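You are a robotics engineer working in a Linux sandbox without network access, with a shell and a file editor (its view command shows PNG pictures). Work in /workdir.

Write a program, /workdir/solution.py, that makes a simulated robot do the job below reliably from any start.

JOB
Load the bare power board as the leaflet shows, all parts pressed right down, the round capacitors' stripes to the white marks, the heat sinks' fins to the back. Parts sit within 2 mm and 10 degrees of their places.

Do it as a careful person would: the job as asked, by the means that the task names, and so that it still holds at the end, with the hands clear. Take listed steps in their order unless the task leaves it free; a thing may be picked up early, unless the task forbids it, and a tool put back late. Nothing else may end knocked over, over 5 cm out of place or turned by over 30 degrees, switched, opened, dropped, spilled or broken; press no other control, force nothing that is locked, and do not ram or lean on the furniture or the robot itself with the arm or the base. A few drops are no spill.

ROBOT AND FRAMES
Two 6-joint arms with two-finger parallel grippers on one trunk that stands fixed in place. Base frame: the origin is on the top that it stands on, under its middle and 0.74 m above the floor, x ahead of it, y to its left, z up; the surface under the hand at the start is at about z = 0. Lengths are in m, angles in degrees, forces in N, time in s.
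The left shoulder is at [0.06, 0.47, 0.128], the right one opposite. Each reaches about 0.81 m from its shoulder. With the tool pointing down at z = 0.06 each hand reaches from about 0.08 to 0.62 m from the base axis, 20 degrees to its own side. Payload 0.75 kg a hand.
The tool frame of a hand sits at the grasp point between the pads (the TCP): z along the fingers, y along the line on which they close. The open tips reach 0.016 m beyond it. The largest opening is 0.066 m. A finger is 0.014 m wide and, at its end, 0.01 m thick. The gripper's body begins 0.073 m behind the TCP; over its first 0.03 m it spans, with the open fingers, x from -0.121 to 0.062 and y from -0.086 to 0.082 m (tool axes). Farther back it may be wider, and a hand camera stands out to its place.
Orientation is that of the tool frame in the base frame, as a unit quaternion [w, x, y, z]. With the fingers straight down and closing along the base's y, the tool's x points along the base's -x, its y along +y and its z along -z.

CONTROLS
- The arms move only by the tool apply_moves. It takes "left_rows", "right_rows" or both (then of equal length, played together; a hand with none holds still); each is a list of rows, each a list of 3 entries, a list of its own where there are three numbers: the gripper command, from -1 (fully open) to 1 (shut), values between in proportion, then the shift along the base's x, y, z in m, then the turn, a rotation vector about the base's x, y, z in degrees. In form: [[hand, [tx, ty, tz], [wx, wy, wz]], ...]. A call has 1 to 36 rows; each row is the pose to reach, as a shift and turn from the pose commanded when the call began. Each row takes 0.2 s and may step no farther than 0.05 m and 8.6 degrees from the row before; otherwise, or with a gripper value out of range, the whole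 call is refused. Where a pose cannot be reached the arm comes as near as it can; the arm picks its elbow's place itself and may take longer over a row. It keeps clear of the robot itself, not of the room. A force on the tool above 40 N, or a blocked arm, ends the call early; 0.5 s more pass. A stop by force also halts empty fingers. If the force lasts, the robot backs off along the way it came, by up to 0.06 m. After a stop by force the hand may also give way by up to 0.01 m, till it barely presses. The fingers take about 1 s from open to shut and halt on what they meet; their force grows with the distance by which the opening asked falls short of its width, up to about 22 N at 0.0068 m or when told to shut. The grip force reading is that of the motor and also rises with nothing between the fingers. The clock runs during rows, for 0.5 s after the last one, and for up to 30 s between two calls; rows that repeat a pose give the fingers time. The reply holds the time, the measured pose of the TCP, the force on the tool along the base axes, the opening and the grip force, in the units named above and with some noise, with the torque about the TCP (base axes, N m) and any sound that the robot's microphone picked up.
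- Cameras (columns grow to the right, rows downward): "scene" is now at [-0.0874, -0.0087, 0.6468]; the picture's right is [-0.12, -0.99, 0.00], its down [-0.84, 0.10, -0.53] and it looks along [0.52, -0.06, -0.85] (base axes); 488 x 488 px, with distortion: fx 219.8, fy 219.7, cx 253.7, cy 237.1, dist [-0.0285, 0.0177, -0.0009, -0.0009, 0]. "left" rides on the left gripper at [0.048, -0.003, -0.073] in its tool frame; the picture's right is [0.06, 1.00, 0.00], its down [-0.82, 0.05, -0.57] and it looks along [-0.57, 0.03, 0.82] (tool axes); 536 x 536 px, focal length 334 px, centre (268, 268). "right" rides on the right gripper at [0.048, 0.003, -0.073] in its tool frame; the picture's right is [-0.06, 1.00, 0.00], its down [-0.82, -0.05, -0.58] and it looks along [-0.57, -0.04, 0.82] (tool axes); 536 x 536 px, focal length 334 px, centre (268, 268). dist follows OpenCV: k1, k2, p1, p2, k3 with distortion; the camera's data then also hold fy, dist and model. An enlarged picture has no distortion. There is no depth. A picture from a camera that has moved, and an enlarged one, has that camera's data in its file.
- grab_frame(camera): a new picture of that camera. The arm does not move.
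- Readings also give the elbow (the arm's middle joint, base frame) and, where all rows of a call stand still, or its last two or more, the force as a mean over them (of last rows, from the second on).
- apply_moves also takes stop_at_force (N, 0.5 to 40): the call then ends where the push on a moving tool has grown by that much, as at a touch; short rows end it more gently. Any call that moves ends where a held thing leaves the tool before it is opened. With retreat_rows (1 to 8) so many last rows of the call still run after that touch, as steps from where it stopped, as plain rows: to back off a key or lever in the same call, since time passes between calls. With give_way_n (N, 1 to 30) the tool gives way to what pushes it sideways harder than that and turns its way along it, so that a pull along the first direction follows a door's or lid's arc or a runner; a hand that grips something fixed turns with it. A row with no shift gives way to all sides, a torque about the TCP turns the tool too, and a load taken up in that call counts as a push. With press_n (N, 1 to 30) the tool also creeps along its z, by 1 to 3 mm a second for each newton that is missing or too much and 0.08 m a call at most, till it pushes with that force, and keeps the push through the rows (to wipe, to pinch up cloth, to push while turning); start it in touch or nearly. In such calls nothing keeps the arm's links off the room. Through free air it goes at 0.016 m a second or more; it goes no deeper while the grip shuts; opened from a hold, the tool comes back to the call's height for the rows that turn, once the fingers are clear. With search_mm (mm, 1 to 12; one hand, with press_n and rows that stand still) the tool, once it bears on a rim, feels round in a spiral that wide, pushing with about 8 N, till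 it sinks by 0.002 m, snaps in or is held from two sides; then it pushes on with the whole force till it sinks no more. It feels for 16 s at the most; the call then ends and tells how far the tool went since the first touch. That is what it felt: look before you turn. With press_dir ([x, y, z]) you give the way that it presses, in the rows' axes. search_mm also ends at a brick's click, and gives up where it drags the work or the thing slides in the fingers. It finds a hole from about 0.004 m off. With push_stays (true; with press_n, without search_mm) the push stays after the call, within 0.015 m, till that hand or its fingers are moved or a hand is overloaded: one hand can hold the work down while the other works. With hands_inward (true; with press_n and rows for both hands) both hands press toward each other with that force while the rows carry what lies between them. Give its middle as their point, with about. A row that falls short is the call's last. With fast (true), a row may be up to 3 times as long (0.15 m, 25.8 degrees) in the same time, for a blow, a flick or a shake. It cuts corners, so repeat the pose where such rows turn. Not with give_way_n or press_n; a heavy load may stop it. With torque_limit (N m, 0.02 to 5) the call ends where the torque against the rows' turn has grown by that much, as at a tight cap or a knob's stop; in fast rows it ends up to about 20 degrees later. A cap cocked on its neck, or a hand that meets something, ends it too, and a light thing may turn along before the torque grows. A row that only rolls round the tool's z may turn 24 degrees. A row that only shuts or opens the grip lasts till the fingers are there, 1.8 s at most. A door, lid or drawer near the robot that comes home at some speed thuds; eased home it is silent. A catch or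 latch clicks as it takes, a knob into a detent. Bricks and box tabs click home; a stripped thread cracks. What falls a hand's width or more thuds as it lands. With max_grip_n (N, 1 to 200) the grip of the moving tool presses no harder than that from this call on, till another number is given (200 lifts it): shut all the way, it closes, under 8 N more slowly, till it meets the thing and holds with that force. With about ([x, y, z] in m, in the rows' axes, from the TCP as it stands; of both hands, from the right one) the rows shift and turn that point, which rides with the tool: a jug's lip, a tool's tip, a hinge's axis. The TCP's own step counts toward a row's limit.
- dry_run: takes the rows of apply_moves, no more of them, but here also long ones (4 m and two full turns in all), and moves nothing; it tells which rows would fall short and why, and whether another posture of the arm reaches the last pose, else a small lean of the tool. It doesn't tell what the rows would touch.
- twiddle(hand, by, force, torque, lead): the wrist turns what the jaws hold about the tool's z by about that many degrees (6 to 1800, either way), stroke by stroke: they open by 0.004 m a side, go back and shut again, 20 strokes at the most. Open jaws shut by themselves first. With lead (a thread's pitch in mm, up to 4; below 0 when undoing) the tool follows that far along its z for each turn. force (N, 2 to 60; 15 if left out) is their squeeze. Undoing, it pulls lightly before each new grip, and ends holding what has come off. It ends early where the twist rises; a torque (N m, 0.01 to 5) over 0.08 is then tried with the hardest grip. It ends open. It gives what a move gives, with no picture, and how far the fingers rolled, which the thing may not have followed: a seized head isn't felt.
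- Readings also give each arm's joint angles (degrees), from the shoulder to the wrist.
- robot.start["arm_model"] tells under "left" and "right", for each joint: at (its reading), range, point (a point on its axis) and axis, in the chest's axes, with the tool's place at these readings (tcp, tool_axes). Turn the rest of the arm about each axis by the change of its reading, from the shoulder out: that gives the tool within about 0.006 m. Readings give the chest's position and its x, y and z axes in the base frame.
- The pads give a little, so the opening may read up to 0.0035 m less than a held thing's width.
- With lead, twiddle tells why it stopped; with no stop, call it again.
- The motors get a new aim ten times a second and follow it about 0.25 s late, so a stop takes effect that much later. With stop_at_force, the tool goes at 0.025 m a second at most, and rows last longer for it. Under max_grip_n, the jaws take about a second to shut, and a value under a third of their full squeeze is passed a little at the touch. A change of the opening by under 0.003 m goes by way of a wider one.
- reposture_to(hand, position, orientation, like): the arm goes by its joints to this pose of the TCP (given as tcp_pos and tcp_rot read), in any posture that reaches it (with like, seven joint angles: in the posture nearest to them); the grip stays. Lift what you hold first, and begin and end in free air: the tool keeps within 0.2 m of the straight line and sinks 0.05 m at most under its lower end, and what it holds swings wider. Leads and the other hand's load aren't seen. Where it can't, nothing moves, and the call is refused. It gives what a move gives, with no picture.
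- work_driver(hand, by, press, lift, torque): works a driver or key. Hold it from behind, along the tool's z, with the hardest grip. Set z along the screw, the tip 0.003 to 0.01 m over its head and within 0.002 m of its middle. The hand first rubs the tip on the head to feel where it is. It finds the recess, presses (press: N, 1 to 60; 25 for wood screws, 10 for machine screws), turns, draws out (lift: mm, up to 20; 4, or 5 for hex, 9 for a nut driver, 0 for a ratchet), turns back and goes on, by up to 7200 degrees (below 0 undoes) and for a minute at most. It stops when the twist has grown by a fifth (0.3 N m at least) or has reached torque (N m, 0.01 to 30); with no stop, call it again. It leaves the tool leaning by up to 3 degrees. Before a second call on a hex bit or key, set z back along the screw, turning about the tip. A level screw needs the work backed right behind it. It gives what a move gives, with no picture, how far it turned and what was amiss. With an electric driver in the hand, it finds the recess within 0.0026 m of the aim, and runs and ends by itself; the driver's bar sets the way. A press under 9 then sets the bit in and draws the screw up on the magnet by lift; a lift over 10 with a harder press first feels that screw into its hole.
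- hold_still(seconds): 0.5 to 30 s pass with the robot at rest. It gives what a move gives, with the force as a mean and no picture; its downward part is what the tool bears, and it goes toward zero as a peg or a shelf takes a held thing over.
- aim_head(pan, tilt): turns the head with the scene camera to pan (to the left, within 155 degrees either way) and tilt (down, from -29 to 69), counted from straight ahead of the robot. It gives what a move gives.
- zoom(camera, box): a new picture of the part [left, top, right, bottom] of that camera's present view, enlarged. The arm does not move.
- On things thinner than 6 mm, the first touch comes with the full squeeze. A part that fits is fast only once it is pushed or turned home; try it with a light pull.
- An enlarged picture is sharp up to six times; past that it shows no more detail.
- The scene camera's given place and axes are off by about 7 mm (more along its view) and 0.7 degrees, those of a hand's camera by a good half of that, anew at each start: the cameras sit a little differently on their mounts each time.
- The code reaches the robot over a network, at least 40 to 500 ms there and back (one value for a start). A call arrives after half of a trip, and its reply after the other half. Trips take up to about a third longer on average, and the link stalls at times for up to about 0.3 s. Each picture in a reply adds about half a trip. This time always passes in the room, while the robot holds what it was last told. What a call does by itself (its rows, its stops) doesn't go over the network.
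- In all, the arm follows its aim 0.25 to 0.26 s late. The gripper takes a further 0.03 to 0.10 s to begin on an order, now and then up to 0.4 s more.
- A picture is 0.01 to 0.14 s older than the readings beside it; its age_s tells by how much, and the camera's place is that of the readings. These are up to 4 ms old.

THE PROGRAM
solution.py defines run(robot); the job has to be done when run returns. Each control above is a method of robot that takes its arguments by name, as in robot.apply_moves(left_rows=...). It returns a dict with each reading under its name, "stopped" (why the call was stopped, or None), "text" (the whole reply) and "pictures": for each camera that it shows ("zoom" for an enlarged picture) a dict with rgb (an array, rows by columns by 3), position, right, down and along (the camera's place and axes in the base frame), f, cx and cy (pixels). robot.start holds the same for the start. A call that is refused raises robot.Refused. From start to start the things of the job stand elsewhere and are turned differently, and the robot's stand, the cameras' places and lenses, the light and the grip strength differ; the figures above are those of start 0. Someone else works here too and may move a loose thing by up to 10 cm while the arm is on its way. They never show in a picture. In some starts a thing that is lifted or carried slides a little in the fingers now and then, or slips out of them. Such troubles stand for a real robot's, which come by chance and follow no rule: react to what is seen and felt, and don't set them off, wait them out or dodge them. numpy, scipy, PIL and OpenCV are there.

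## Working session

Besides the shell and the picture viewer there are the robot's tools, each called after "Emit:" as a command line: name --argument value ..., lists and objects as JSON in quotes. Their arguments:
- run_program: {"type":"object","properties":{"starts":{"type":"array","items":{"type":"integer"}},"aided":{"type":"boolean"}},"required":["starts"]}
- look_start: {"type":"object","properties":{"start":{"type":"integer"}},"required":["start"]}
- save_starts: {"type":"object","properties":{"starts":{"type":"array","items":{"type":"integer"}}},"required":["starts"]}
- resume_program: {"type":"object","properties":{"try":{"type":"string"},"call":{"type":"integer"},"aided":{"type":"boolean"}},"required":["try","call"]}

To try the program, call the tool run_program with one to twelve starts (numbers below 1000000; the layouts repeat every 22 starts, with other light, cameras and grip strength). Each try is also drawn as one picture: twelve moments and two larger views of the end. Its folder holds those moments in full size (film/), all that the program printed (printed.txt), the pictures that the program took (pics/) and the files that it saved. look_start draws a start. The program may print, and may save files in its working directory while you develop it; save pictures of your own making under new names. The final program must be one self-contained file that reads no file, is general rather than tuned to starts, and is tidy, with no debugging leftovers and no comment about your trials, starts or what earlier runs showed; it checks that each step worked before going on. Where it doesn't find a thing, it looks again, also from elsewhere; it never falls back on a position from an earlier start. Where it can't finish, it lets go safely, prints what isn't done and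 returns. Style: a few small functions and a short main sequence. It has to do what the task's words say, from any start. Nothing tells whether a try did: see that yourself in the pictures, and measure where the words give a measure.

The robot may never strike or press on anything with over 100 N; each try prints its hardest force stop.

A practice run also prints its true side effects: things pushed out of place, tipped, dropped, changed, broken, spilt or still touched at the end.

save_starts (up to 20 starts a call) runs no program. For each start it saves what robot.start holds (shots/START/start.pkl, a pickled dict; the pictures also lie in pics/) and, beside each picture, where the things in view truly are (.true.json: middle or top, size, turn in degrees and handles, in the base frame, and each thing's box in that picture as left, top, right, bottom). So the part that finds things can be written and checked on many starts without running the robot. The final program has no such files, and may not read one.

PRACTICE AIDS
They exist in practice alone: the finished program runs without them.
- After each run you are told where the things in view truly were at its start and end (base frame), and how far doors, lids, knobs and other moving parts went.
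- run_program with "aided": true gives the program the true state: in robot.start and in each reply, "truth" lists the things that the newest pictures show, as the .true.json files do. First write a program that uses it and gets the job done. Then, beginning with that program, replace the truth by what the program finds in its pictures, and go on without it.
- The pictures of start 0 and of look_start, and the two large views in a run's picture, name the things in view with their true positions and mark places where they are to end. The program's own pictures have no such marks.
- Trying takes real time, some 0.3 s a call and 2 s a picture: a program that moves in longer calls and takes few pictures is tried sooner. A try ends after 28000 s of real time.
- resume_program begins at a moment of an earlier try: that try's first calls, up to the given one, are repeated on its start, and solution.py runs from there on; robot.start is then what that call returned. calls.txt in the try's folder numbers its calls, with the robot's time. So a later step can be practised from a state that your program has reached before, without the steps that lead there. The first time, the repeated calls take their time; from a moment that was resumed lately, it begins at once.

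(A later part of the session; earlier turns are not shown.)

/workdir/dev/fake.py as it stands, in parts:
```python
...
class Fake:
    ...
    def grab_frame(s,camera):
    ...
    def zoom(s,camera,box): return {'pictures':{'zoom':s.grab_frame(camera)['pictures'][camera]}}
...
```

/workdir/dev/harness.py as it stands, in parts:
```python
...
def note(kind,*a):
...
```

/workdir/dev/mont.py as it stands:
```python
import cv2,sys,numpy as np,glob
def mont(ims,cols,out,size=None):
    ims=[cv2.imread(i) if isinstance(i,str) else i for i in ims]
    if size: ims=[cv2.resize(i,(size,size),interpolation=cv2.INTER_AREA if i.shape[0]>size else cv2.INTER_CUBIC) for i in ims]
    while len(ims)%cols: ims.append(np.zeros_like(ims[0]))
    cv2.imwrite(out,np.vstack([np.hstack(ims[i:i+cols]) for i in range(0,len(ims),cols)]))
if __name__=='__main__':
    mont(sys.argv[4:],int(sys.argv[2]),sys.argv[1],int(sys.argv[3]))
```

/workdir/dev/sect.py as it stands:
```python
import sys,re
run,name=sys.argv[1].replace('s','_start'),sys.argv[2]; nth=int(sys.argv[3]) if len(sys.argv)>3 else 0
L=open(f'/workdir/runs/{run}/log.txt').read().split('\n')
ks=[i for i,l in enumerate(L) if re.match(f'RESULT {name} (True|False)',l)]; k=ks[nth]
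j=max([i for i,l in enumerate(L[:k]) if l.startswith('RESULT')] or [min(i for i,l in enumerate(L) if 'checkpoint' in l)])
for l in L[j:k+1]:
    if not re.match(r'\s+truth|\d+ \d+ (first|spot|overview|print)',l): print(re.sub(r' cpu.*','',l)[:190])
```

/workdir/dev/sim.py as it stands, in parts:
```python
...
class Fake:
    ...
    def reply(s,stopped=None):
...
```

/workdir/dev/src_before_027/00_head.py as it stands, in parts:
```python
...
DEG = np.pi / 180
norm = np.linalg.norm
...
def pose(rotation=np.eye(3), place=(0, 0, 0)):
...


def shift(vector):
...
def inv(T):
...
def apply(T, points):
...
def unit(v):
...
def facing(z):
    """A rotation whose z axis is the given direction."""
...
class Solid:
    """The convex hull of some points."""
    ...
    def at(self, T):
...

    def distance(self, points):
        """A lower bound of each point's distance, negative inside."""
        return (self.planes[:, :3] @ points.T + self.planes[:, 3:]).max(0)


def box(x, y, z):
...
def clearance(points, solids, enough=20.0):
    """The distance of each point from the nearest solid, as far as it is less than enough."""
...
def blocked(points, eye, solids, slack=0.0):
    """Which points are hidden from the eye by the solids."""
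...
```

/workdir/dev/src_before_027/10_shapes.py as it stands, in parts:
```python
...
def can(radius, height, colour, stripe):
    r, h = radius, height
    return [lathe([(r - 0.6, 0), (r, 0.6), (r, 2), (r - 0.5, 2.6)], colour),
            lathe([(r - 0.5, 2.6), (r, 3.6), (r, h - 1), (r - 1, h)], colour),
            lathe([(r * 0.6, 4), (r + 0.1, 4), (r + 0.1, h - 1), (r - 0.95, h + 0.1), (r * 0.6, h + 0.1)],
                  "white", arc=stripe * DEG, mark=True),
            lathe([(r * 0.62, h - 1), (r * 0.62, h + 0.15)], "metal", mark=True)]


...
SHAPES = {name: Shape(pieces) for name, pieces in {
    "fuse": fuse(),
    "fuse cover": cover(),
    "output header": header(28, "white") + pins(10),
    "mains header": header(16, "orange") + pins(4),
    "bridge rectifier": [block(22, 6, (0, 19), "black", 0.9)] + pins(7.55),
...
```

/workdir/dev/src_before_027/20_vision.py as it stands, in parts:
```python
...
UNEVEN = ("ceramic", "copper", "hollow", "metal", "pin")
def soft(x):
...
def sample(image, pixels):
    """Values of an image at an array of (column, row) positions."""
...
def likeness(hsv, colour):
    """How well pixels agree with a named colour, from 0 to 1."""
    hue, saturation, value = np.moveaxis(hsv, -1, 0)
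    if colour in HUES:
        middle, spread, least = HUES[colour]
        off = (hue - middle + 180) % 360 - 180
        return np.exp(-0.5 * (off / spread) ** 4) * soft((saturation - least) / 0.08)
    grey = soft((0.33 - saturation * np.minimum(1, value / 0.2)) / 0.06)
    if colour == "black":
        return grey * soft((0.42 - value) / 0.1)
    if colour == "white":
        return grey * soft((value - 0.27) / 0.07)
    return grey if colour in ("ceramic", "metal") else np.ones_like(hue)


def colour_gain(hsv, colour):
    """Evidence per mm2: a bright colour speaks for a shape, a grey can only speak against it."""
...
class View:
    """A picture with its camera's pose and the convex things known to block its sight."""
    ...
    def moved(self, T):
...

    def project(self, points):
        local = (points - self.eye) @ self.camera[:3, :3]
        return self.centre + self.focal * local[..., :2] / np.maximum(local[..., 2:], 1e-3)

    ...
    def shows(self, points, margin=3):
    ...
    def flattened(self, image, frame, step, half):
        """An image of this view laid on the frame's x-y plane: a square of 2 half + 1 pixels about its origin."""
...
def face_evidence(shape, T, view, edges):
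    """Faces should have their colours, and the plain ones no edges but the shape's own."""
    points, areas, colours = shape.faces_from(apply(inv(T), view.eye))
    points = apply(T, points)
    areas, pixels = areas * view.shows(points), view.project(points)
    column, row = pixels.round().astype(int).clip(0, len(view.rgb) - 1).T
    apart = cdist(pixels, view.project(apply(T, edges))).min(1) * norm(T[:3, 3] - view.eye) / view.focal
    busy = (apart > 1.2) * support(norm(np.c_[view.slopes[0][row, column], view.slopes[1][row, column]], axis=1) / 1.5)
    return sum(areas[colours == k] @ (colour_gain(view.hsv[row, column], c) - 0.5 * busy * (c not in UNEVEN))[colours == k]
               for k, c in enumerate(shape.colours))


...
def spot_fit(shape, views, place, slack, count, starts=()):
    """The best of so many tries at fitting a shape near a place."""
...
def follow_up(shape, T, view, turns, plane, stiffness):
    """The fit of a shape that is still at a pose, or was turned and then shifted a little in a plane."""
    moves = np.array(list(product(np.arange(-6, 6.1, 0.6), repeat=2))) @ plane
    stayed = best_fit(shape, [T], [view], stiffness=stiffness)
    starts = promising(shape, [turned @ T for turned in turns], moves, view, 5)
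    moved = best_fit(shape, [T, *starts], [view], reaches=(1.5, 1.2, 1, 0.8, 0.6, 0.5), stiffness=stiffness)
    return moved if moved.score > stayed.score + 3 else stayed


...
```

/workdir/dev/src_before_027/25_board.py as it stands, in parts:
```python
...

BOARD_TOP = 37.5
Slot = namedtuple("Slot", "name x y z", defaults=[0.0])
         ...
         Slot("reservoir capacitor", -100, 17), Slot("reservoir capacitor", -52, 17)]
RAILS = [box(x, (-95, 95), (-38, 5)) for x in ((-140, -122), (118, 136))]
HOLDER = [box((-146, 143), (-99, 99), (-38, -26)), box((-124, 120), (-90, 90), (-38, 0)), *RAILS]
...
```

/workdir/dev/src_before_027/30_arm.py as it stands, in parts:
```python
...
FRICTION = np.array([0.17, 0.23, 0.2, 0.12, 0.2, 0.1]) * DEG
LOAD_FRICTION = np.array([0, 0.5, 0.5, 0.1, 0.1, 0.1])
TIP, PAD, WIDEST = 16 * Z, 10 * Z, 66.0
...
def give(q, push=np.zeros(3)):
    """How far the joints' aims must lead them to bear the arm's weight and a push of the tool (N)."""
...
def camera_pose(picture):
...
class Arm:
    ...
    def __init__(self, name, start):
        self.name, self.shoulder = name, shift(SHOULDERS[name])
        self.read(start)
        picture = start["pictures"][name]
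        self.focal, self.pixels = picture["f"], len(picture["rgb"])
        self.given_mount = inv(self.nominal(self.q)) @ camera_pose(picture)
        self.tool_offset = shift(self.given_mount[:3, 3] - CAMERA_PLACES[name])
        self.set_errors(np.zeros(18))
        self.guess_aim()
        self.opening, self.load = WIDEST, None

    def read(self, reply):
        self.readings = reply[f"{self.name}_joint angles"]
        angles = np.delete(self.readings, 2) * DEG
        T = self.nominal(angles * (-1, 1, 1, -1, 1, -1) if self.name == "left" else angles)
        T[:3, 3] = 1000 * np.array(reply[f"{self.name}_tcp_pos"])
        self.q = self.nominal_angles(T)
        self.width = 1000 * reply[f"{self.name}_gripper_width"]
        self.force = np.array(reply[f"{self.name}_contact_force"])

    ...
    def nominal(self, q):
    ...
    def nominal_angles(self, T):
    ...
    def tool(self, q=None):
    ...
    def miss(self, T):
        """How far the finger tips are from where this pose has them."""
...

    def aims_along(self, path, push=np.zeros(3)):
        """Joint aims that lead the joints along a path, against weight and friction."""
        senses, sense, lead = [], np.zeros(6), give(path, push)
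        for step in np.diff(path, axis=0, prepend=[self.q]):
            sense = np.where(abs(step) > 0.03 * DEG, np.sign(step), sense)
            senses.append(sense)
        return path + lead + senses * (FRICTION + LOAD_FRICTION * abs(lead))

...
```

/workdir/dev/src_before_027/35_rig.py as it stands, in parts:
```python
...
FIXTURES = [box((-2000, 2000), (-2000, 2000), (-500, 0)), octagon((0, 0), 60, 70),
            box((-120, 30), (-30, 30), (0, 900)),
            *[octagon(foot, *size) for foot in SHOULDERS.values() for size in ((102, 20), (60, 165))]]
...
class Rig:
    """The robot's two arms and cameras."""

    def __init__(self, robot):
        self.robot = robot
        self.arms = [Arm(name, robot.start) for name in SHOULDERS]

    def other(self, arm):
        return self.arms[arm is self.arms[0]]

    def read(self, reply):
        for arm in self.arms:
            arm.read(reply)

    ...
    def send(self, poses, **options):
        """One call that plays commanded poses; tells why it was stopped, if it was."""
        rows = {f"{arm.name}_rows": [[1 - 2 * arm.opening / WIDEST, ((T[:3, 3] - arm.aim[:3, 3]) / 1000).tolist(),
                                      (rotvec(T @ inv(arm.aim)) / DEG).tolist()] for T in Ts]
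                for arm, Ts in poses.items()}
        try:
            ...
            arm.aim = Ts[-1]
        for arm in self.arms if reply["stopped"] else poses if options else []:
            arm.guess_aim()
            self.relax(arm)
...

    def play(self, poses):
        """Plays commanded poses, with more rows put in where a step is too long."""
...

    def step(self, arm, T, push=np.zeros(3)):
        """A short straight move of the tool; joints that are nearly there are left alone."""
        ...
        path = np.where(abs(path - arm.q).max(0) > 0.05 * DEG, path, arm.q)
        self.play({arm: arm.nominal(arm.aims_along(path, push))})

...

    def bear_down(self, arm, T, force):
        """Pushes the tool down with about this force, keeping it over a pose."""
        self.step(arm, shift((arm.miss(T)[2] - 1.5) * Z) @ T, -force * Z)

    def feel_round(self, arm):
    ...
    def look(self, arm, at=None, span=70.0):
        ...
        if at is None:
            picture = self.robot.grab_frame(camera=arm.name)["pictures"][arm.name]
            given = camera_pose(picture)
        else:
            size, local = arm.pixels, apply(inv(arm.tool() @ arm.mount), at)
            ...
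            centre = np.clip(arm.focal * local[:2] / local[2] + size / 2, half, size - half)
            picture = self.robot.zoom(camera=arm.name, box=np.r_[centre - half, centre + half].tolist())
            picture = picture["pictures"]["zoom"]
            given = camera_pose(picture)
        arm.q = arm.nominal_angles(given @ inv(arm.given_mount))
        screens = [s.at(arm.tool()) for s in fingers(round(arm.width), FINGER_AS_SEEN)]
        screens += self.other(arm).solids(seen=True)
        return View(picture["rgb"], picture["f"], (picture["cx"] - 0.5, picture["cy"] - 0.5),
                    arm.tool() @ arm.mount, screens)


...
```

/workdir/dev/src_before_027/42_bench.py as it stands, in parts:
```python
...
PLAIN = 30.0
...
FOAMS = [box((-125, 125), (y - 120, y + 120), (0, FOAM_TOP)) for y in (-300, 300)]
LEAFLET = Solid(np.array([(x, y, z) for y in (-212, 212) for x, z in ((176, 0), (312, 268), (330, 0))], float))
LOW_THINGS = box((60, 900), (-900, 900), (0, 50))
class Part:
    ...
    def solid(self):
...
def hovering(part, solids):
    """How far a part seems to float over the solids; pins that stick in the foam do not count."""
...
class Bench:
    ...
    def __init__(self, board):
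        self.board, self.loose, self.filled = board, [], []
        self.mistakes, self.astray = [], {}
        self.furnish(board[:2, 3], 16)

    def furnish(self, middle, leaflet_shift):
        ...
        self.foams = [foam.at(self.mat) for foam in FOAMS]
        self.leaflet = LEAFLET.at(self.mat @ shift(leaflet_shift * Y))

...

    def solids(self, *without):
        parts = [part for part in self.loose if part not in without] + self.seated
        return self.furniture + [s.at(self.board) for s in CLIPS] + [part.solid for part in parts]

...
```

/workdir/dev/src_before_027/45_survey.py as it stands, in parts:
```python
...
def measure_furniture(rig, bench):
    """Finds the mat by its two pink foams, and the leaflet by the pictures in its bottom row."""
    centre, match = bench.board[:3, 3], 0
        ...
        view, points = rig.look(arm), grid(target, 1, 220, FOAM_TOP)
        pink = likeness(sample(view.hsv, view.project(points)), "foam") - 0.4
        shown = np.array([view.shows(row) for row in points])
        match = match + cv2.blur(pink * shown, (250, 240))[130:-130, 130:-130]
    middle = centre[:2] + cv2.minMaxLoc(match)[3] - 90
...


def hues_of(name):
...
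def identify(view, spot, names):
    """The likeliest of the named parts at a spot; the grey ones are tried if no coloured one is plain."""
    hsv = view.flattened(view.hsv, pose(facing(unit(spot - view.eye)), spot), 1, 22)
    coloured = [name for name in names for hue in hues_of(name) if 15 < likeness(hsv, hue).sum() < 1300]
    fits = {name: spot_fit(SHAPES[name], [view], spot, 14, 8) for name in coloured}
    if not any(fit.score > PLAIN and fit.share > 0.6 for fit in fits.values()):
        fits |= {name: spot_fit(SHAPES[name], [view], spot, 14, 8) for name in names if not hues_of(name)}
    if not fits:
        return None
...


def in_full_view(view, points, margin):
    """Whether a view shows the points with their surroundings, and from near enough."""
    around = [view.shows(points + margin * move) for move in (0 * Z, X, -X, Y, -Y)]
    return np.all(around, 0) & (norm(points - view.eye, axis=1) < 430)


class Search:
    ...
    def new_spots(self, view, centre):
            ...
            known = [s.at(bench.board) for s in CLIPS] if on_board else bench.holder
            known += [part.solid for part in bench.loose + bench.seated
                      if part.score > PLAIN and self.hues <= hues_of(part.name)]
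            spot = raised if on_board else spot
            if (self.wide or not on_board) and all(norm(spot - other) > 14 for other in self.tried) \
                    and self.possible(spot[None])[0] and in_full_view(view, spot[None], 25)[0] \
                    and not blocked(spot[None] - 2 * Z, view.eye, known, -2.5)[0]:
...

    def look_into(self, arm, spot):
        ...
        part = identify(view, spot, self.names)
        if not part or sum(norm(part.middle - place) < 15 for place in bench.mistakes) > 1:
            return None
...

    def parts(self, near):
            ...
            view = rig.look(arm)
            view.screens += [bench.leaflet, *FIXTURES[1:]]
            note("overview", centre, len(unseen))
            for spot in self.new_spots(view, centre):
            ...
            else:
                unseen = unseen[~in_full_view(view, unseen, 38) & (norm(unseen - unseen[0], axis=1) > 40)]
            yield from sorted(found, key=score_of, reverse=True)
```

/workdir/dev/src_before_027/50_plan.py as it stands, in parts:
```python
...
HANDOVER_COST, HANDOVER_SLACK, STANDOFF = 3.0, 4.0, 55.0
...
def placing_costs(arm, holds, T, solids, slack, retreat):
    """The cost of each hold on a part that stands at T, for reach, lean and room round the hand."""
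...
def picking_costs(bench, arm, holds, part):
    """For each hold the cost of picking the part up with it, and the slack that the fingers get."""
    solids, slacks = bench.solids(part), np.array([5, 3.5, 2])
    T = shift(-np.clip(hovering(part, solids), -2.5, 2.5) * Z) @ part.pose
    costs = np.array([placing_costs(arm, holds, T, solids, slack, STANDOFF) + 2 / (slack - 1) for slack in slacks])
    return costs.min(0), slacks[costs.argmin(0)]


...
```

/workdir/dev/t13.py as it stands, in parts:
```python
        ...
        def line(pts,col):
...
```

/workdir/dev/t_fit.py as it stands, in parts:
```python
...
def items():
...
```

```bash
cd /workdir; awk '/RESULT bridge rectifier/{f=1} f{print} /857 1394 examine/{exit}' runs/025_start5/log.txt | grep -v "^ *truth" | cut -c1-140 | head -70; grep " spot " runs/025_start5/log.txt | head -40 | cut -c1-90
```

```text
RESULT bridge rectifier False 1058 109
505 1060 checkpoint ==== filled 3 loose 23 cpu 505 rss 224 wall 17:52
507 1063 overview (350.2 19.1 46.9) 629
509 1065 overview (326.9 96.1 47.0) 574
511 1067 overview (450.8 -61.8 30.8) 543
513 1069 overview (301.7 215.7 17.8) 530
515 1071 overview (230.8 -108.5 16.4) 484
517 1073 overview (200.2 -5.9 12.0) 448
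519 1076 overview (525.2 19.1 12.0) 431
521 1078 overview (525.2 141.6 12.0) 425
523 1081 overview (511.2 -113.9 12.0) 419
525 1084 overview (120.2 134.1 12.0) 413
527 1087 overview (546.2 222.1 12.0) 398
529 1088 overview (525.2 -199.6 12.0) 390
531 1090 overview (274.4 -253.1 12.0) 369
533 1092 overview (574.2 271.1 12.0) 335
535 1095 overview (119.2 243.1 12.0) 330
537 1098 overview (566.0 -243.4 12.0) 324
539 1101 overview (61.5 -33.4 12.0) 318
541 1102 overview (52.7 -68.4 12.0) 311
543 1105 overview (290.7 390.1 12.0) 307
545 1108 overview (612.7 264.1 12.0) 255
547 1112 overview (602.2 -246.9 12.0) 249
549 1115 overview (35.2 -85.9 12.0) 245
551 1117 overview (647.7 264.1 12.0) 243
553 1120 overview (319.1 -393.1 12.0) 240
555 1123 overview (91.7 369.1 12.0) 181
557 1126 overview (647.7 -225.9 12.0) 179
559 1129 overview (96.5 -348.4 12.0) 177
561 1131 overview (107.5 399.5 12.0) 168
563 1132 overview (130.7 432.8 12.0) 165
565 1134 overview (70.2 382.3 12.0) 162
567 1138 overview (588.2 467.1 12.0) 159
569 1140 overview (358.4 538.0 12.0) 141
571 1142 overview (113.0 443.0 12.0) 114
573 1144 overview (80.7 -379.9 12.0) 109
575 1148 overview (634.1 -424.2 12.0) 105
577 1149 overview (115.7 481.1 12.0) 79
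579 1152 overview (112.2 -414.9 12.0) 75
581 1154 overview (35.2 386.6 12.0) 68
583 1156 overview (122.7 -439.4 12.0) 65
585 1159 overview (149.0 531.0 12.0) 63
587 1161 overview (484.4 550.0 12.0) 59
589 1163 overview (140.2 -484.0 12.0) 51
591 1165 overview (46.9 -389.2 12.0) 47
593 1166 overview (116.9 -459.2 12.0) 45
595 1169 overview (280.2 561.6 12.0) 41
597 1171 overview (85.8 559.7 12.0) 39
599 1173 overview (377.1 -562.4 12.0) 34
601 1175 overview (109.1 -533.1 12.0) 19
603 1177 overview (111.0 -546.7 12.0) 17
605 1178 overview (65.2 574.1 12.0) 16
607 1180 overview (46.9 567.5 12.0) 12
609 1181 overview (74.1 -568.1 12.0) 10
611 1183 overview (70.2 579.1 12.0) 8
613 1184 overview (60.2 -575.9 12.0) 7
615 1186 overview (61.5 -593.4 12.0) 4
617 1187 overview (46.9 -599.2 12.0) 3
619 1191 overview (350.2 19.1 46.9) 629
637 1196 overview (315.2 153.3 37.0) 563
643 1200 overview (455.2 -95.2 24.5) 527
646 1203 overview (525.2 19.1 12.0) 499
649 1205 overview (525.2 141.6 12.0) 496
651 1208 overview (122.7 14.8 12.0) 490
653 1211 overview (261.7 249.7 12.0) 472
657 1213 overview (525.2 -103.4 12.0) 446
660 1215 overview (372.1 -223.7 12.0) 442
664 1218 overview (117.6 -75.6 12.0) 405
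667 1220 overview (126.2 159.1 12.0) 389
673 1224 overview (546.2 222.1 12.0) 375
44 87 spot fuse 16 0.54 at (456.1 -150.6 20.2) moved (0.0 -0.0 -0.0) (-0.0 -0.0 -0.0)
47 104 spot ring choke 64 0.64 at (166.4 38.3 3.7) moved (-0.0 0.0 -0.0) (-0.0 0.0 -0.0)
48 104 spot output capacitor 19 0.41 at (415.1 -145.1 -4.6) moved (-0.0 -0.0 -0.0) (0.0 0.
49 104 spot fuse 5 0.45 at (218.6 46.2 12.0) moved (-0.0 0.0 -0.0) (-0.0 -0.0 -0.0)
54 141 spot main transformer 104 0.72 at (154.6 296.7 20.1) moved (0.0 -0.0 -0.0) (0.0 0.0
55 141 spot reservoir capacitor 60 0.74 at (156.5 188.3 9.7) moved (0.0 -0.0 -0.0) (-0.0 0
56 141 spot fuse 11 0.47 at (323.2 196.2 10.8) moved (0.0 0.0 0.0) (-0.0 0.0 -0.0)
59 170 spot heat sink 60 0.54 at (200.1 -361.2 15.4) moved (0.0 -0.0 -0.0) (0.0 0.0 -0.0)
60 170 spot mains capacitor 75 0.77 at (202.4 -216.4 10.4) moved (0.0 -0.0 0.0) (-0.0 0.0 
61 170 spot output header 59 0.76 at (207.5 -276.4 13.2) moved (0.0 0.0 -0.0) (-0.0 0.0 -0
62 170 spot fuse 34 0.73 at (259.3 -195.5 11.5) moved (0.0 0.0 -0.0) (-0.0 0.0 -0.0)
65 197 spot mains capacitor 73 0.79 at (540.4 -236.4 8.6) moved (-0.0 -0.0 -0.0) (0.0 -0.0
66 197 spot output capacitor 86 0.81 at (376.2 -135.3 11.2) moved (0.0 -0.0 0.0) (0.0 0.0 
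67 197 spot fuse -6 0.18 at (448.4 -187.7 10.6) moved (0.0 0.0 -0.0) (-0.0 -0.0 0.0)
74 219 spot output header 8 0.48 at (398.2 -118.2 9.3) moved (0.0 -0.0 0.0) (0.0 0.0 -0.0)
77 234 spot line choke 93 0.79 at (166.9 338.0 13.5) moved (0.0 0.0 -0.0) (0.0 0.0 0.0)
78 234 spot mains header 52 0.75 at (383.8 461.7 12.4) moved (0.0 -0.0 -0.0) (-0.0 0.0 0.0
79 234 spot heat sink 85 0.64 at (445.8 320.7 29.3) moved (-0.0 -0.0 -0.0) (0.0 0.0 0.0)
80 234 spot fuse -7 0.08 at (403.3 313.8 11.1) moved (0.0 -0.0 -0.0) (0.0 0.0 0.0)
81 234 spot output capacitor 58 0.76 at (347.8 321.4 20.5) moved (-0.0 -0.0 -0.0) (-0.0 0.
84 271 spot bridge rectifier 54 0.83 at (504.4 354.5 8.2) moved (-0.0 -0.0 -0.0) (0.0 0.0 
89 281 spot output header 6 0.39 at (463.9 -104.7 13.3) moved (0.0 0.0 -0.0) (0.0 0.0 0.0)
90 281 spot output header 1 0.37 at (461.5 -163.7 15.6) moved (0.0 0.0 -0.0) (-0.0 -0.0 0.
97 301 spot standby transformer 52 0.58 at (321.1 -462.8 17.9) moved (-0.0 0.0 -0.0) (-0.0
98 301 spot output header 30 0.51 at (199.9 -336.3 14.4) moved (0.0 -0.0 -0.0) (0.0 -0.0 0
99 301 spot mains capacitor 49 0.57 at (201.0 -219.9 6.6) moved (0.0 -0.0 -0.0) (0.0 0.0 0
102 329 spot output capacitor 69 0.80 at (411.7 -444.1 15.4) moved (0.0 -0.0 0.0) (-0.0 0.
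109 340 spot fuse cover 78 0.83 at (279.1 418.6 22.3) moved (0.0 -0.0 -0.0) (-0.0 0.0 0.0)
110 340 spot output header 21 0.50 at (208.8 413.9 4.5) moved (-0.0 -0.0 0.0) (-0.0 -0.0 0
117 359 spot output header 1 0.37 at (226.5 424.5 13.6) moved (0.0 -0.0 -0.0) (-0.0 -0.0 0
118 359 spot output header 29 0.55 at (194.2 444.2 12.4) moved (0.0 0.0 -0.0) (-0.0 0.0 0.
119 359 spot bridge rectifier -1 0.39 at (314.6 443.9 10.7) moved (0.0 -0.0 0.0) (0.0 0.0 
122 388 spot mains capacitor 9 0.35 at (188.3 545.2 9.8) moved (0.0 0.0 0.0) (0.0 0.0 0.0)
125 399 spot mains capacitor 22 0.42 at (170.5 526.5 11.5) moved (0.0 0.0 -0.0) (-0.0 -0.0
355 756 spot mains header 34 0.75 at (440.5 -69.7 48.4) moved (0.0 0.0 0.0) (-0.0 -0.0 -0.
362 770 spot mains header 17 0.62 at (423.5 28.9 44.4) moved (-0.0 0.0 -0.0) (0.0 0.0 0.0)
363 770 spot mains header 13 0.59 at (401.1 -72.3 44.8) moved (0.0 0.0 0.0) (-0.0 0.0 0.0)
364 770 spot mains header 19 0.63 at (394.6 -21.5 43.2) moved (-0.0 0.0 -0.0) (-0.0 0.0 0.
365 770 spot mains header 2 0.43 at (377.1 77.7 44.4) moved (-0.0 -0.0 -0.0) (-0.0 0.0 0.0
366 770 spot mains header -11 0.33 at (367.8 127.9 51.3) moved (0.0 0.0 0.0) (-0.0 -0.0 -0
```

```bash
cd /workdir; sed -n 655,712p runs/025_start13/log.txt | grep -v "^ *truth\| first " | cut -c1-170; echo; sed -n 598,612p runs/025_start17/log.txt | grep -v "^ *truth\| first " | cut -c1-170; python3 dev/sect.py 025s16 "main transformer" | cut -c1-150 | head -30
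```

```text
967 1842 print 145.46 0.89 (0.1 -0.2 -0.3)(0.1 -0.0 -0.0)
971 1846 top press left (0.7 0.6 -0.4) (0.7 -0.4 14.7)
972 1847 top press left (0.7 0.6 -0.4) (1.7 -0.7 15.3)
RESULT heat sink True 1850 81
974 1850 checkpoint ==== filled 16 loose 6 cpu 686 rss 246 wall 18:08
978 1860 examine heat sink 115 0.56 at (476.2 429.7 7.1) moved (-0.5 1.5 -4.8) (2.9 -0.9 0.2)
978 1860 room heat sink (461.3 429.5 9.9)(-72.3 69.4 -68.8)
980 1872 again heat sink 97 0.69 at (476.2 429.7 7.1) moved (-0.0 0.0 -0.0) (0.2 0.6 -0.5)
983 1876 reached (-0.2 0.1 -0.7) (-0.3 -0.8 3.3)
984 1878 pinch heat sink 45.10 16.50 (-0.2 0.1 0.6)(-0.1 -0.3 -0.3)
985 1880 reply stopped in row 5 (left hand): the held thing left the tool; the commanded pose is now the measured one ['stopped in row 5 (left hand): the held thing left 
the heat sink has slipped out of the fingers; trying again
987 1882 checkpoint ==== filled 16 loose 5 cpu 700 rss 246 wall 18:09
991 1887 overview (478.0 416.8 12.0) 628
992 1887 spot heat sink 68 0.57 at (476.0 427.4 7.1) moved (-0.0 -0.0 -0.0) (0.0 0.0 0.0)
996 1901 examine heat sink 150 0.60 at (475.9 427.5 6.9) moved (0.0 0.0 0.0) (0.1 0.2 0.2)
996 1901 pick heat sink 18.93 left (0.0 -1.0 -0.0) (-1.0 0.0 0.0) (0.0 1.0 -0.3) (0.0 2.5 31.5)
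998 1916 again heat sink 81 0.70 at (475.5 427.7 7.0) moved (-0.4 0.1 0.0) (-0.1 -0.6 0.2)
1002 1921 reached (-0.4 -0.0 -1.1) (-4.2 1.1 5.5)
1003 1922 pinch heat sink 45.00 46.00 (0.3 -0.4 1.2)(0.2 0.2 -0.0)
1004 1925 reply stopped in row 5 (left hand): the held thing left the tool; the commanded pose is now the measured one ['stopped in row 5 (left hand): the held thing left
the heat sink has slipped out of the fingers; trying again
1006 1926 checkpoint ==== filled 16 loose 5 cpu 719 rss 246 wall 18:10
1010 1931 overview (478.0 416.8 12.0) 628
1011 1931 spot heat sink 89 0.66 at (487.6 433.5 5.4) moved (-0.0 -0.0 0.0) (0.0 -0.0 0.0)
1015 1943 examine heat sink 126 0.59 at (487.6 432.9 7.2) moved (-0.0 -0.1 2.1) (0.9 0.4 0.2)
1015 1943 pick heat sink 17.39 left (0.0 -1.0 -0.0) (-1.0 0.0 0.0) (0.0 1.0 0.0) (0.0 1.2 23.0)
1017 1956 again heat sink 88 0.66 at (486.7 433.3 7.0) moved (-0.9 0.4 -0.2) (-0.9 1.0 -0.5)
1019 1960 reached (-1.0 -0.1 -0.1) (0.9 -0.2 3.2)
1020 1961 pinch heat sink 45.20 46.00 (1.3 0.5 -0.1)(0.1 0.1 -0.0)
1022 1963 inspect heat sink 80 0.65 at (8.0 -0.4 11.3) moved (-1.3 -0.4 0.3) (-0.2 0.7 -0.1)
1022 1963 pass 11.88 (-1.0 0.0 0.0) (-0.0 -1.0 -0.0) (0.0 3.3 3.0)
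1025 1973 inspect heat sink 63 0.63 at (8.1 -0.5 11.3) moved (0.0 -0.1 0.0) (-0.5 0.2 -0.1)
1026 1973 again heat sink 246 0.80 at (254.8 250.7 214.6) moved (-0.2 0.6 0.0) (0.6 0.4 0.9)
1029 1979 reached (-0.0 -1.0 -0.0) (1.9 4.6 0.2)
1030 1980 pinch heat sink 45.00 46.00 (0.7 -1.5 0.2)(0.2 -0.1 -0.1)
1033 1983 inspect heat sink 241 0.79 at (13.4 0.4 12.3) moved (0.7 0.4 1.1) (-0.5 -0.5 -0.2)
1033 1983 pass 5.11 (1.0 -0.0 0.0) (-0.0 -0.0 -1.0) (-0.0 2.3 20.0)
1037 1996 inspect heat sink 249 0.81 at (13.4 0.5 12.3) moved (0.0 0.0 0.1) (0.1 -0.2 -0.0)
1038 1996 again heat sink 157 0.78 at (266.2 161.4 135.0) moved (-0.3 -0.0 0.3) (0.0 -0.0 -0.0)
1041 2002 reached (-0.7 0.5 0.9) (2.3 -0.9 -4.7)
1042 2004 pinch heat sink 44.90 46.00 (1.1 -1.1 -0.6)(0.1 -0.2 -0.1)
1045 2007 inspect heat sink 163 0.76 at (0.6 -0.4 13.8) moved (-0.5 -0.4 -0.6) (0.1 -0.2 0.2)
no free way for the right arm; trying again
1046 2017 checkpoint ==== filled 16 loose 5 cpu 754 rss 246 wall 18:12
1056 2047 overview (404.7 316.8 12.9) 628

928 1687 examine main transformer 197 0.61 at (514.6 446.9 23.4) moved (-0.3 -0.0 0.3) (0.2 -0.8 0.2)
928 1687 pick main transformer 1.98 left (0.0 0.3 1.0) (1.0 -0.0 0.0) (-0.0 -0.0 -1.0) (-0.0 0.0 15.9)
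930 1701 again main transformer 169 0.81 at (514.9 446.9 23.4) moved (0.3 -0.1 0.0) (0.1 0.1 0.1)
934 1706 reached (-0.0 0.2 -0.1) (-2.9 0.1 -3.2)
935 1707 pinch main transformer 39.10 40.00 (0.1 0.1 0.3)(-0.2 -0.2 0.0)
937 1709 inspect main transformer 154 0.77 at (0.7 0.0 11.3) moved (0.6 0.0 0.0) (-0.1 0.3 -0.3)
938 1713 reply stopped in row 7 (left hand): the held thing left the tool; the commanded pose is now the measured one ['stopped in row 7 (left hand): the held thing left 
the main transformer has slipped out of the fingers; trying again
940 1714 checkpoint ==== filled 13 loose 11 cpu 659 rss 237 wall 18:06
943 1717 overview (491.0 436.9 12.0) 629
944 1717 spot main transformer 95 0.57 at (673.2 461.7 10.4) moved (0.0 0.0 0.0) (-0.0 0.0 -0.0)
RESULT standby transformer True 1794 86
918 1794 checkpoint ==== filled 12 loose 13
929 1818 missed left (1.8 1.7 -8.2) (-55.0 28.3 58.7 8.6 66.2 -134.6) (-55.2 27.8 58.3 8.6 66.4 -134.7)
1135 2106 examine main transformer 212 0.64 at (449.2 476.6 24.6) moved (0.6 0.2 -0.1) (-24.3 40.8 173.2)
1135 2106 pick main transformer 2.09 left (-0.0 -0.3 1.0) (0.0 1.0 0.0) (0.0 0.0 -1.0) (-0.0 -0.0 16.0)
1137 2119 again main transformer 123 0.75 at (449.3 476.8 24.7) moved (0.1 0.2 0.0) (0.4 -1.2 0.6)
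1139 2122 reached (-0.4 0.2 0.2) (1.0 0.3 2.8)
1140 2124 pinch main transformer 30.10 30.00 (0.6 0.1 -0.6)(0.1 -0.1 -0.2)
1142 2125 inspect main transformer 98 0.71 at (0.5 -0.3 11.0) moved (-0.2 -0.3 0.6) (-0.0 1.8 -0.0)
1145 2132 inspect main transformer 101 0.75 at (0.6 -0.2 10.7) moved (0.1 0.0 -0.2) (0.0 -1.0 -0.0)
1148 2138 above (-0.5 -0.2 5.7)(-0.1 0.2 -0.1) off 0.6 5.7 F (0.8 0.0 -4.4) w 30.1
1149 2139 down (0.2 0.7 3.8)(0.1 -0.2 -0.1) off 0.7 3.9 F (1.5 -3.5 1.1) w 30.1
1150 2140 pushed (-0.5 -0.0 0.8)(0.0 0.0 -0.1) off 0.5 0.8 F (-5.8 7.9 0.8) w 30.1
1151 2140 inspect main transformer 101 0.76 at (0.7 -0.2 10.7) moved (0.1 0.0 -0.0) (-0.1 -0.3 -0.0)
1151 2140 seen (-0.3 -0.2 0.9)(0.2 -0.4 0.0) off 0.4 1.0 F (-5.8 7.9 0.8) w 30.1
1154 2144 seated main transformer 107 0.73 at (372.7 8.1 53.4) moved (-0.5 0.4 0.8) (0.1 -0.1 0.1)
1159 2150 top press left (-0.3 0.5 0.6) (6.5 -9.2 10.4)
1160 2151 top press left (-0.3 0.4 0.7) (0.9 -1.3 11.6)
RESULT main transformer True 2154 360
```

```bash
cd /workdir; awk '/RESULT standby transformer/{f=1} f{print} /1135 2106 examine/{exit}' runs/025_start16/log.txt | grep -v "^ *truth" | cut -c1-100 | awk '/overview/{n++; if($NF>400||/\(4[0-9.]* 4/) print; next} {print}' | head -70; grep "spot main tr\|spot mains cap" runs/025_start16/log.txt | head -8 | cut -c1-90
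```

```text
RESULT standby transformer True 1794 86
918 1794 checkpoint ==== filled 12 loose 13 cpu 724 rss 230 wall 18:08
920 1797 overview (356.1 17.6 44.1) 632
921 1797 spot main transformer -107 0.20 at (276.6 35.9 40.6) moved (-0.0 0.0 0.0) (0.0 -0.0 -0.0)
923 1803 overview (196.5 71.2 15.9) 558
924 1803 spot main transformer -141 0.13 at (355.4 127.8 40.5) moved (-0.0 0.0 -0.0) (0.0 -0.0 -0.0)
925 1803 spot main transformer -110 0.31 at (267.0 67.6 30.1) moved (-0.0 -0.0 -0.0) (-0.0 -0.0 -0.0
927 1812 overview (353.6 -167.4 20.9) 522
928 1812 spot main transformer -101 0.24 at (371.9 4.7 36.0) moved (-0.0 0.0 0.0) (0.0 0.0 0.0)
929 1818 missed left (1.8 1.7 -8.2) (-55.0 28.3 58.7 8.6 66.2 -134.6) (-55.2 27.8 58.3 8.6 66.4 -134
931 1819 overview (525.8 19.9 12.0) 481
933 1823 overview (533.6 -24.9 12.0) 464
935 1826 overview (533.6 103.5 12.0) 462
937 1829 overview (533.6 -141.5 12.0) 460
939 1830 overview (533.6 173.5 12.0) 436
941 1834 overview (93.4 146.8 12.0) 434
943 1837 overview (83.6 -64.0 12.0) 420
945 1840 overview (437.4 -277.2 12.0) 401
958 1856 spot main transformer 3 0.42 at (461.0 490.0 3.6) moved (-0.0 -0.0 -0.0) (0.0 0.0 0.0)
974 1883 overview (498.6 418.5 12.0) 169
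985 1896 spot main transformer -55 0.22 at (179.5 538.2 12.6) moved (-0.0 -0.0 0.0) (0.0 0.0 0.0)
1001 1911 spot main transformer -62 0.18 at (305.5 637.5 13.8) moved (0.0 0.0 -0.0) (-0.0 -0.0 -0.0)
1033 1945 spot main transformer -75 0.11 at (146.4 604.9 5.1) moved (0.0 0.0 -0.0) (0.0 0.0 0.0)
1036 1952 spot main transformer 5 0.43 at (457.3 471.2 11.3) moved (-0.0 -0.0 -0.0) (0.0 -0.0 0.0)
1060 1983 spot main transformer -64 0.14 at (156.8 604.3 8.3) moved (-0.0 0.0 0.0) (-0.0 -0.0 -0.0)
1064 1993 overview (356.1 17.6 44.1) 632
1065 1993 spot main transformer -89 0.33 at (370.4 10.9 42.3) moved (0.0 0.0 0.0) (0.0 0.0 0.0)
1066 1993 spot main transformer -98 0.24 at (418.1 -23.8 45.9) moved (-0.0 -0.0 0.0) (0.0 0.0 0.0)
1067 1993 spot main transformer -107 0.31 at (416.9 57.4 49.5) moved (0.0 0.0 -0.0) (-0.0 0.0 -0.0)
1068 1993 spot main transformer -136 0.11 at (372.9 64.4 45.9) moved (0.0 0.0 -0.0) (-0.0 0.0 0.0)
1069 1993 spot main transformer -116 0.18 at (368.9 123.1 41.7) moved (0.0 0.0 -0.0) (-0.0 -0.0 0.0)
1070 1993 spot main transformer -100 0.28 at (428.9 119.7 44.7) moved (0.0 0.0 0.0) (0.0 0.0 -0.0)
1071 1993 spot main transformer -111 0.22 at (431.1 -76.3 52.6) moved (-0.0 -0.0 0.0) (-0.0 -0.0 0.0
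1074 2020 overview (260.2 134.1 30.8) 556
1078 2024 overview (455.4 -136.4 18.6) 515
1080 2027 overview (461.7 196.8 14.1) 478
1082 2027 spot main transformer -82 0.29 at (422.9 -3.5 57.0) moved (0.0 0.0 -0.0) (-0.0 -0.0 0.0)
1084 2033 overview (331.9 -220.8 12.0) 452
1086 2035 overview (533.6 16.0 12.0) 416
1090 2038 overview (533.6 -106.5 12.0) 413
1091 2038 spot main transformer -103 0.20 at (436.9 -53.5 35.5) moved (0.0 0.0 -0.0) (-0.0 0.0 0.0)
1092 2038 spot main transformer -80 0.22 at (387.3 -1.4 46.3) moved (0.0 0.0 0.0) (-0.0 -0.0 -0.0)
1093 2038 spot main transformer -53 0.23 at (379.9 -9.3 56.3) moved (-0.0 0.0 0.0) (0.0 -0.0 -0.0)
1095 2050 overview (533.6 138.5 12.0) 411
1098 2054 overview (331.4 276.5 12.0) 409
1114 2069 spot main transformer -140 0.18 at (327.7 120.5 51.9) moved (0.0 0.0 -0.0) (0.0 0.0 -0.0)
1130 2092 overview (424.5 433.9 12.0) 245
1131 2092 spot main transformer 151 0.74 at (447.7 476.4 24.3) moved (0.0 -0.0 -0.0) (0.0 -0.0 0.0)
1133 2097 first main transformer 144 0.75 at (448.6 476.4 24.7) moved (0.7 -0.2 1.8) (0.2 0.3 0.1)
1135 2106 examine main transformer 212 0.64 at (449.2 476.6 24.6) moved (0.6 0.2 -0.1) (-24.3 40.8 1
48 110 spot mains capacitor 57 0.76 at (455.0 -210.6 18.4) moved (-0.0 0.0 -0.0) (0.0 0.0 
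71 233 spot mains capacitor 61 0.69 at (148.9 -202.7 7.5) moved (0.0 0.0 -0.0) (0.0 0.0 0.
101 327 spot mains capacitor 15 0.49 at (457.8 476.2 19.8) moved (0.0 0.0 0.0) (-0.0 0.0 0
921 1797 spot main transformer -107 0.20 at (276.6 35.9 40.6) moved (-0.0 0.0 0.0) (0.0 -0
924 1803 spot main transformer -141 0.13 at (355.4 127.8 40.5) moved (-0.0 0.0 -0.0) (0.0 
925 1803 spot main transformer -110 0.31 at (267.0 67.6 30.1) moved (-0.0 -0.0 -0.0) (-0.0
928 1812 spot main transformer -101 0.24 at (371.9 4.7 36.0) moved (-0.0 0.0 0.0) (0.0 0.0
958 1856 spot main transformer 3 0.42 at (461.0 490.0 3.6) moved (-0.0 -0.0 -0.0) (0.0 0.0
```

```bash
cd /workdir/dev; python3 show.py 380 4 025s16:101 025s16:958 025s16:1036 025s16:1131; python3 -c "
from lib import *
print({k:round(s.radius) for k,s in SHAPES.items()})"
```

```text
{'fuse': 15, 'fuse cover': 22, 'output header': 16, 'mains header': 12, 'bridge rectifier': 16, 'relay': 15, 'mains capacitor': 18, 'ring choke': 20, 'line choke': 19, 'output capacitor': 18, 'standby transformer': 18, 'main transformer': 28, 'heat sink': 29, 'reservoir capacitor': 23}
```

View /tmp/m.png

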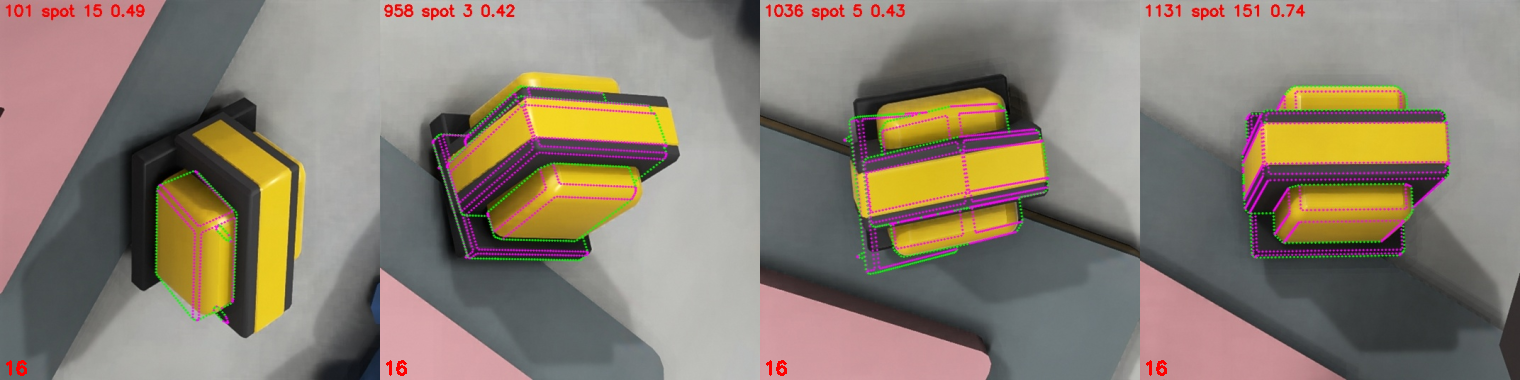

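```bash
cd /workdir; cat > /tmp/ed.py <<'E'
import sys
def sub(f,a,b,n=1):
    p='/workdir/src/'+f if not f.startswith('/') else f; t=open(p).read()
    assert t.count(a)==n,(f,a[:60],t.count(a)); open(p,'w').write(t.replace(a,b))
E
cat > /tmp/e1.py <<'E'
from ed import sub
sub('00_head.py','''    def distance(self, points):
''','''    def widened(self, margin):
        """The solid grown sideways."""
        return Solid(self.corners, self.planes - np.outer(norm(self.planes[:, :2], axis=1), (0, 0, 0, margin)))

    def distance(self, points):
''')
# --- vision
sub('10_shapes.py','''                  "white", arc=stripe * DEG, mark=True),''','''                  "stripe", arc=stripe * DEG, mark=True),''')
sub('20_vision.py','''    if colour == "white":
        return grey * soft((value - 0.27) / 0.07)
''','''    if colour in ("white", "stripe"):
        return grey * soft((value - 0.27) / 0.07)
''')
sub('20_vision.py','''    return sum(areas[colours == k] @ (colour_gain(view.hsv[row, column], c) - 0.5 * busy * (c not in UNEVEN))[colours == k]
               for k, c in enumerate(shape.colours))
''','''    gains = {colour: colour_gain(view.hsv[row, column], colour) for colour in shape.colours}
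    if "stripe" in gains and areas.any():
        pale = np.log(view.rgb[row, column].min(1) + 25.0)
        gains["stripe"] *= soft((np.percentile(pale[areas > 0], 25) + 0.6 - pale) / 0.12)
    return sum((areas * (colours == k)) @ (gains[c] - 0.5 * busy * (c not in UNEVEN)) for k, c in enumerate(shape.colours))
''')
sub('20_vision.py','''    return moved if moved.score > stayed.score + 3 else stayed
''','''    nearer = apply(moved.pose - T, shape.middle) @ unit(view.eye - T[:3, 3])
    return moved if moved.score > stayed.score + 3 + 2 * abs(nearer) else stayed
''')
sub('25_board.py','BOARD_TOP = 37.5','BOARD_TOP = 37.0')
sub('25_board.py','''RAILS = [''','''LATCHING = ("fuse", "fuse cover", "heat sink", "reservoir capacitor")
RAILS = [''')
# --- arm and rig
sub('30_arm.py','''        self.opening, self.load = WIDEST, None
''','''        self.opening, self.load, self.gains = WIDEST, None, np.ones(3)
''')
sub('35_rig.py','''    """The robot's two arms and cameras."""

    def __init__(self, robot):
        self.robot = robot
''','''    """The robot's two arms, their cameras and a count of the parts that it has heard latch."""

    def __init__(self, robot):
        self.robot, self.latched = robot, 0
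''')
sub('35_rig.py','''    def read(self, reply):
        for arm in self.arms:
            arm.read(reply)
''','''    def listen(self, reply):
        heard = " ".join(line for line in reply.get("text", "").splitlines() if line.startswith("heard"))
        self.latched += heard.count("snap") - heard.count("pop")
        note("heard", heard, self.latched)

    def read(self, reply):
        self.listen(reply)
        for arm in self.arms:
            arm.read(reply)
''')
sub('35_rig.py','''        for arm in self.arms if reply["stopped"] else poses if options else []:
''','''        for arm in self.arms if reply["stopped"] else poses if options or "out of reach" in reply["text"] else []:
''')
sub('35_rig.py','''    def step(self, arm, T, push=np.zeros(3)):''','''    def step(self, arm, T):''')
sub('35_rig.py','''        self.play({arm: arm.nominal(arm.aims_along(path, push))})''','''        self.play({arm: arm.nominal(arm.aims_along(path))})''')
sub('30_arm.py','''    def aims_along(self, path, push=np.zeros(3)):''','''    def aims_along(self, path):''')
sub('30_arm.py','''[], np.zeros(6), give(path, push)''','''[], np.zeros(6), give(path)''')
sub('35_rig.py','''    def bear_down(self, arm, T, force):
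        """Pushes the tool down with about this force, keeping it over a pose."""
        self.step(arm, shift((arm.miss(T)[2] - 1.5) * Z) @ T, -force * Z)
''','''    def push(self, arm, force):
        """Pushes with the tool from where it stands, with about this force."""
        lead = give(arm.q, force)
        senses = np.tanh((lead - give(arm.q)) / (0.1 * DEG))
        self.play({arm: [arm.nominal(arm.q + lead + senses * (FRICTION + LOAD_FRICTION * abs(lead)))] * 2})
''')
sub('35_rig.py','''            picture = self.robot.grab_frame(camera=arm.name)["pictures"][arm.name]
            given = camera_pose(picture)
''','''            reply = self.robot.grab_frame(camera=arm.name)
''')
sub('35_rig.py','''            picture = self.robot.zoom(camera=arm.name, box=np.r_[centre - half, centre + half].tolist())
            picture = picture["pictures"]["zoom"]
            given = camera_pose(picture)
        arm.q = arm.nominal_angles(given @ inv(arm.given_mount))
''','''            reply = self.robot.zoom(camera=arm.name, box=np.r_[centre - half, centre + half].tolist())
        self.listen(reply)
        picture = reply["pictures"][arm.name if at is None else "zoom"]
        arm.q = arm.nominal_angles(camera_pose(picture) @ inv(arm.given_mount))
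''')
sub('35_rig.py','''        return View(picture["rgb"], picture["f"], (picture["cx"] - 0.5, picture["cy"] - 0.5),
                    arm.tool() @ arm.mount, screens)
''','''        view = View(picture["rgb"], picture["f"], (picture["cx"] - 0.5, picture["cy"] - 0.5), arm.tool() @ arm.mount, screens)
        return view.tinted(arm.gains)
''')
sub('20_vision.py','''    def project(self, points):
''','''    def tinted(self, gains):
        return View((self.rgb * gains).clip(0, 255).astype(np.uint8), self.focal, self.centre, self.camera, self.screens)

    def project(self, points):
''')
# --- bench
sub('42_bench.py','''LEAFLET = ''','''FOAM_COLOUR = np.array([1.34, 1, 1.02])
FUSE_RESTS = [box((-140, -126), (y - 3, y + 3), (0, 14)) for y in (27.5, 50.5)]
LEAFLET = ''')
sub('42_bench.py','''        self.mistakes, self.astray = [], {}
''','''        self.mistakes, self.astray, self.snags = [], {}, []
''')
sub('42_bench.py','''        self.leaflet = LEAFLET''','''        self.rests = [rest.at(self.mat) for rest in FUSE_RESTS]
        self.leaflet = LEAFLET''')
sub('42_bench.py','''    def solids(self, *without):
''','''    def taken(self, point):
        """Whether a point lies inside a seated part."""
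        return clearance(point, [part.solid for part in self.seated]) < 0

    def solids(self, *without):
''')
# --- survey
sub('45_survey.py','''    """Finds the mat by its two pink foams, and the leaflet by the pictures in its bottom row."""''',
'''    """Balances the cameras' colours on the pink foams; finds the mat by these and the leaflet by its bottom row."""''')
sub('45_survey.py','''        pink = likeness(sample(view.hsv, view.project(points)), "foam") - 0.4
        shown = np.array([view.shows(row) for row in points])
''','''        pixels, shown = view.project(points), np.array([view.shows(row) for row in points])
        core = (slice(150, -150),) * 2
        colour = np.median(sample(view.rgb, pixels[core])[shown[core]], 0)
        gains = (FOAM_COLOUR * colour[1] / colour).clip(0.7, 1.4)
        arm.gains = arm.gains * gains
        note("gains", arm.name, 10 * gains)
        pink = likeness(sample(view.tinted(gains).hsv, pixels), "foam") - 0.4
''')
sub('45_survey.py','''    hsv = view.flattened(view.hsv, pose(facing(unit(spot - view.eye)), spot), 1, 22)
    coloured = [name for name in names for hue in hues_of(name) if 15 < likeness(hsv, hue).sum() < 1300]
    fits = {name: spot_fit(SHAPES[name], [view], spot, 14, 8) for name in coloured}
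    if not any(fit.score > PLAIN and fit.share > 0.6 for fit in fits.values()):
        fits |= {name: spot_fit(SHAPES[name], [view], spot, 14, 8) for name in names if not hues_of(name)}
''','''    def fit_of(name):
        return spot_fit(SHAPES[name], [view], spot - sight * (np.median(SHAPES[name].half) - 6), 14, 8)

    sight = unit(spot - view.eye)
    hsv = view.flattened(view.hsv, pose(facing(sight), spot), 1, 22)
    fits = {name: fit_of(name) for name in names for hue in hues_of(name) if 15 < likeness(hsv, hue).sum() < 1300}
    if not any(fit.score > PLAIN and fit.share > 0.6 for fit in fits.values()):
        fits |= {name: fit_of(name) for name in names if not hues_of(name)}
''')
sub('45_survey.py','''def in_full_view(view, points, margin):
    """Whether a view shows the points with their surroundings, and from near enough."""
    around = [view.shows(points + margin * move) for move in (0 * Z, X, -X, Y, -Y)]
    return np.all(around, 0) & (norm(points - view.eye, axis=1) < 430)
''','''def in_full_view(bench, view, points, margin):
    """Whether a view shows the points with their surroundings, and from near enough."""
    around = [view.shows(points + margin * move) for move in (0 * Z, X, -X, Y, -Y)]
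    hidden = blocked(points + 10 * Z, view.eye, [bench.leaflet, *FIXTURES[1:]])
    return np.all(around, 0) & ~hidden & (norm(points - view.eye, axis=1) < 430)
''')
sub('45_survey.py','''            known += [part.solid for part in bench.loose + bench.seated
                      if part.score > PLAIN and self.hues <= hues_of(part.name)]
''','''            known += [part.solid for part in bench.seated]
            known += [part.solid for part in bench.loose if part.score > PLAIN and self.hues <= hues_of(part.name)]
''')
sub('45_survey.py','in_full_view(view, spot[None], 25)','in_full_view(bench, view, spot[None], 25)')
sub('45_survey.py','in_full_view(view, unseen, 38)','in_full_view(bench, view, unseen, 38)')
sub('45_survey.py','''            view.screens += [bench.leaflet, *FIXTURES[1:]]
''','')
sub('45_survey.py','''        if not part or sum(''','''        if not part or bench.taken(part.middle) or sum(''')
# --- planning
sub('50_plan.py','''    solids, slacks = bench.solids(part), np.array([5, 3.5, 2])
    T = shift(-np.clip(hovering(part, solids), -2.5, 2.5) * Z) @ part.pose
    costs = np.array([placing_costs(arm, holds, T, solids, slack, STANDOFF) + 2 / (slack - 1) for slack in slacks])
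    return costs.min(0), slacks[costs.argmin(0)]
''','''    T = shift(-np.clip(hovering(part, bench.solids(part)), -2.5, 2.5) * Z) @ part.pose
    near = bench.solids(part) + bench.snags
    wide = [solid.widened(3) for solid in near + bench.rests]
    options = [(wide, 5, 0.5), (wide, 3.5, 0.8), (wide, 2, 2), (near, 2, 8)]
    costs = np.array([placing_costs(arm, holds, T, solids, slack, STANDOFF) + extra for solids, slack, extra in options])
    return costs.min(0), np.array([slack for _, slack, _ in options])[costs.argmin(0)]
''')
E
cd /tmp && python3 e1.py; cd /workdir; grep -n "white" src/*.py | cut -c1-140
```

```text
src/10_shapes.py:182:    "output header": header(28, "white") + pins(10),
src/20_vision.py:29:    if colour in ("white", "stripe"):
src/25_board.py:21:    """The white outlines on the board, in the board's frame: x to its right, y to its back."""
```

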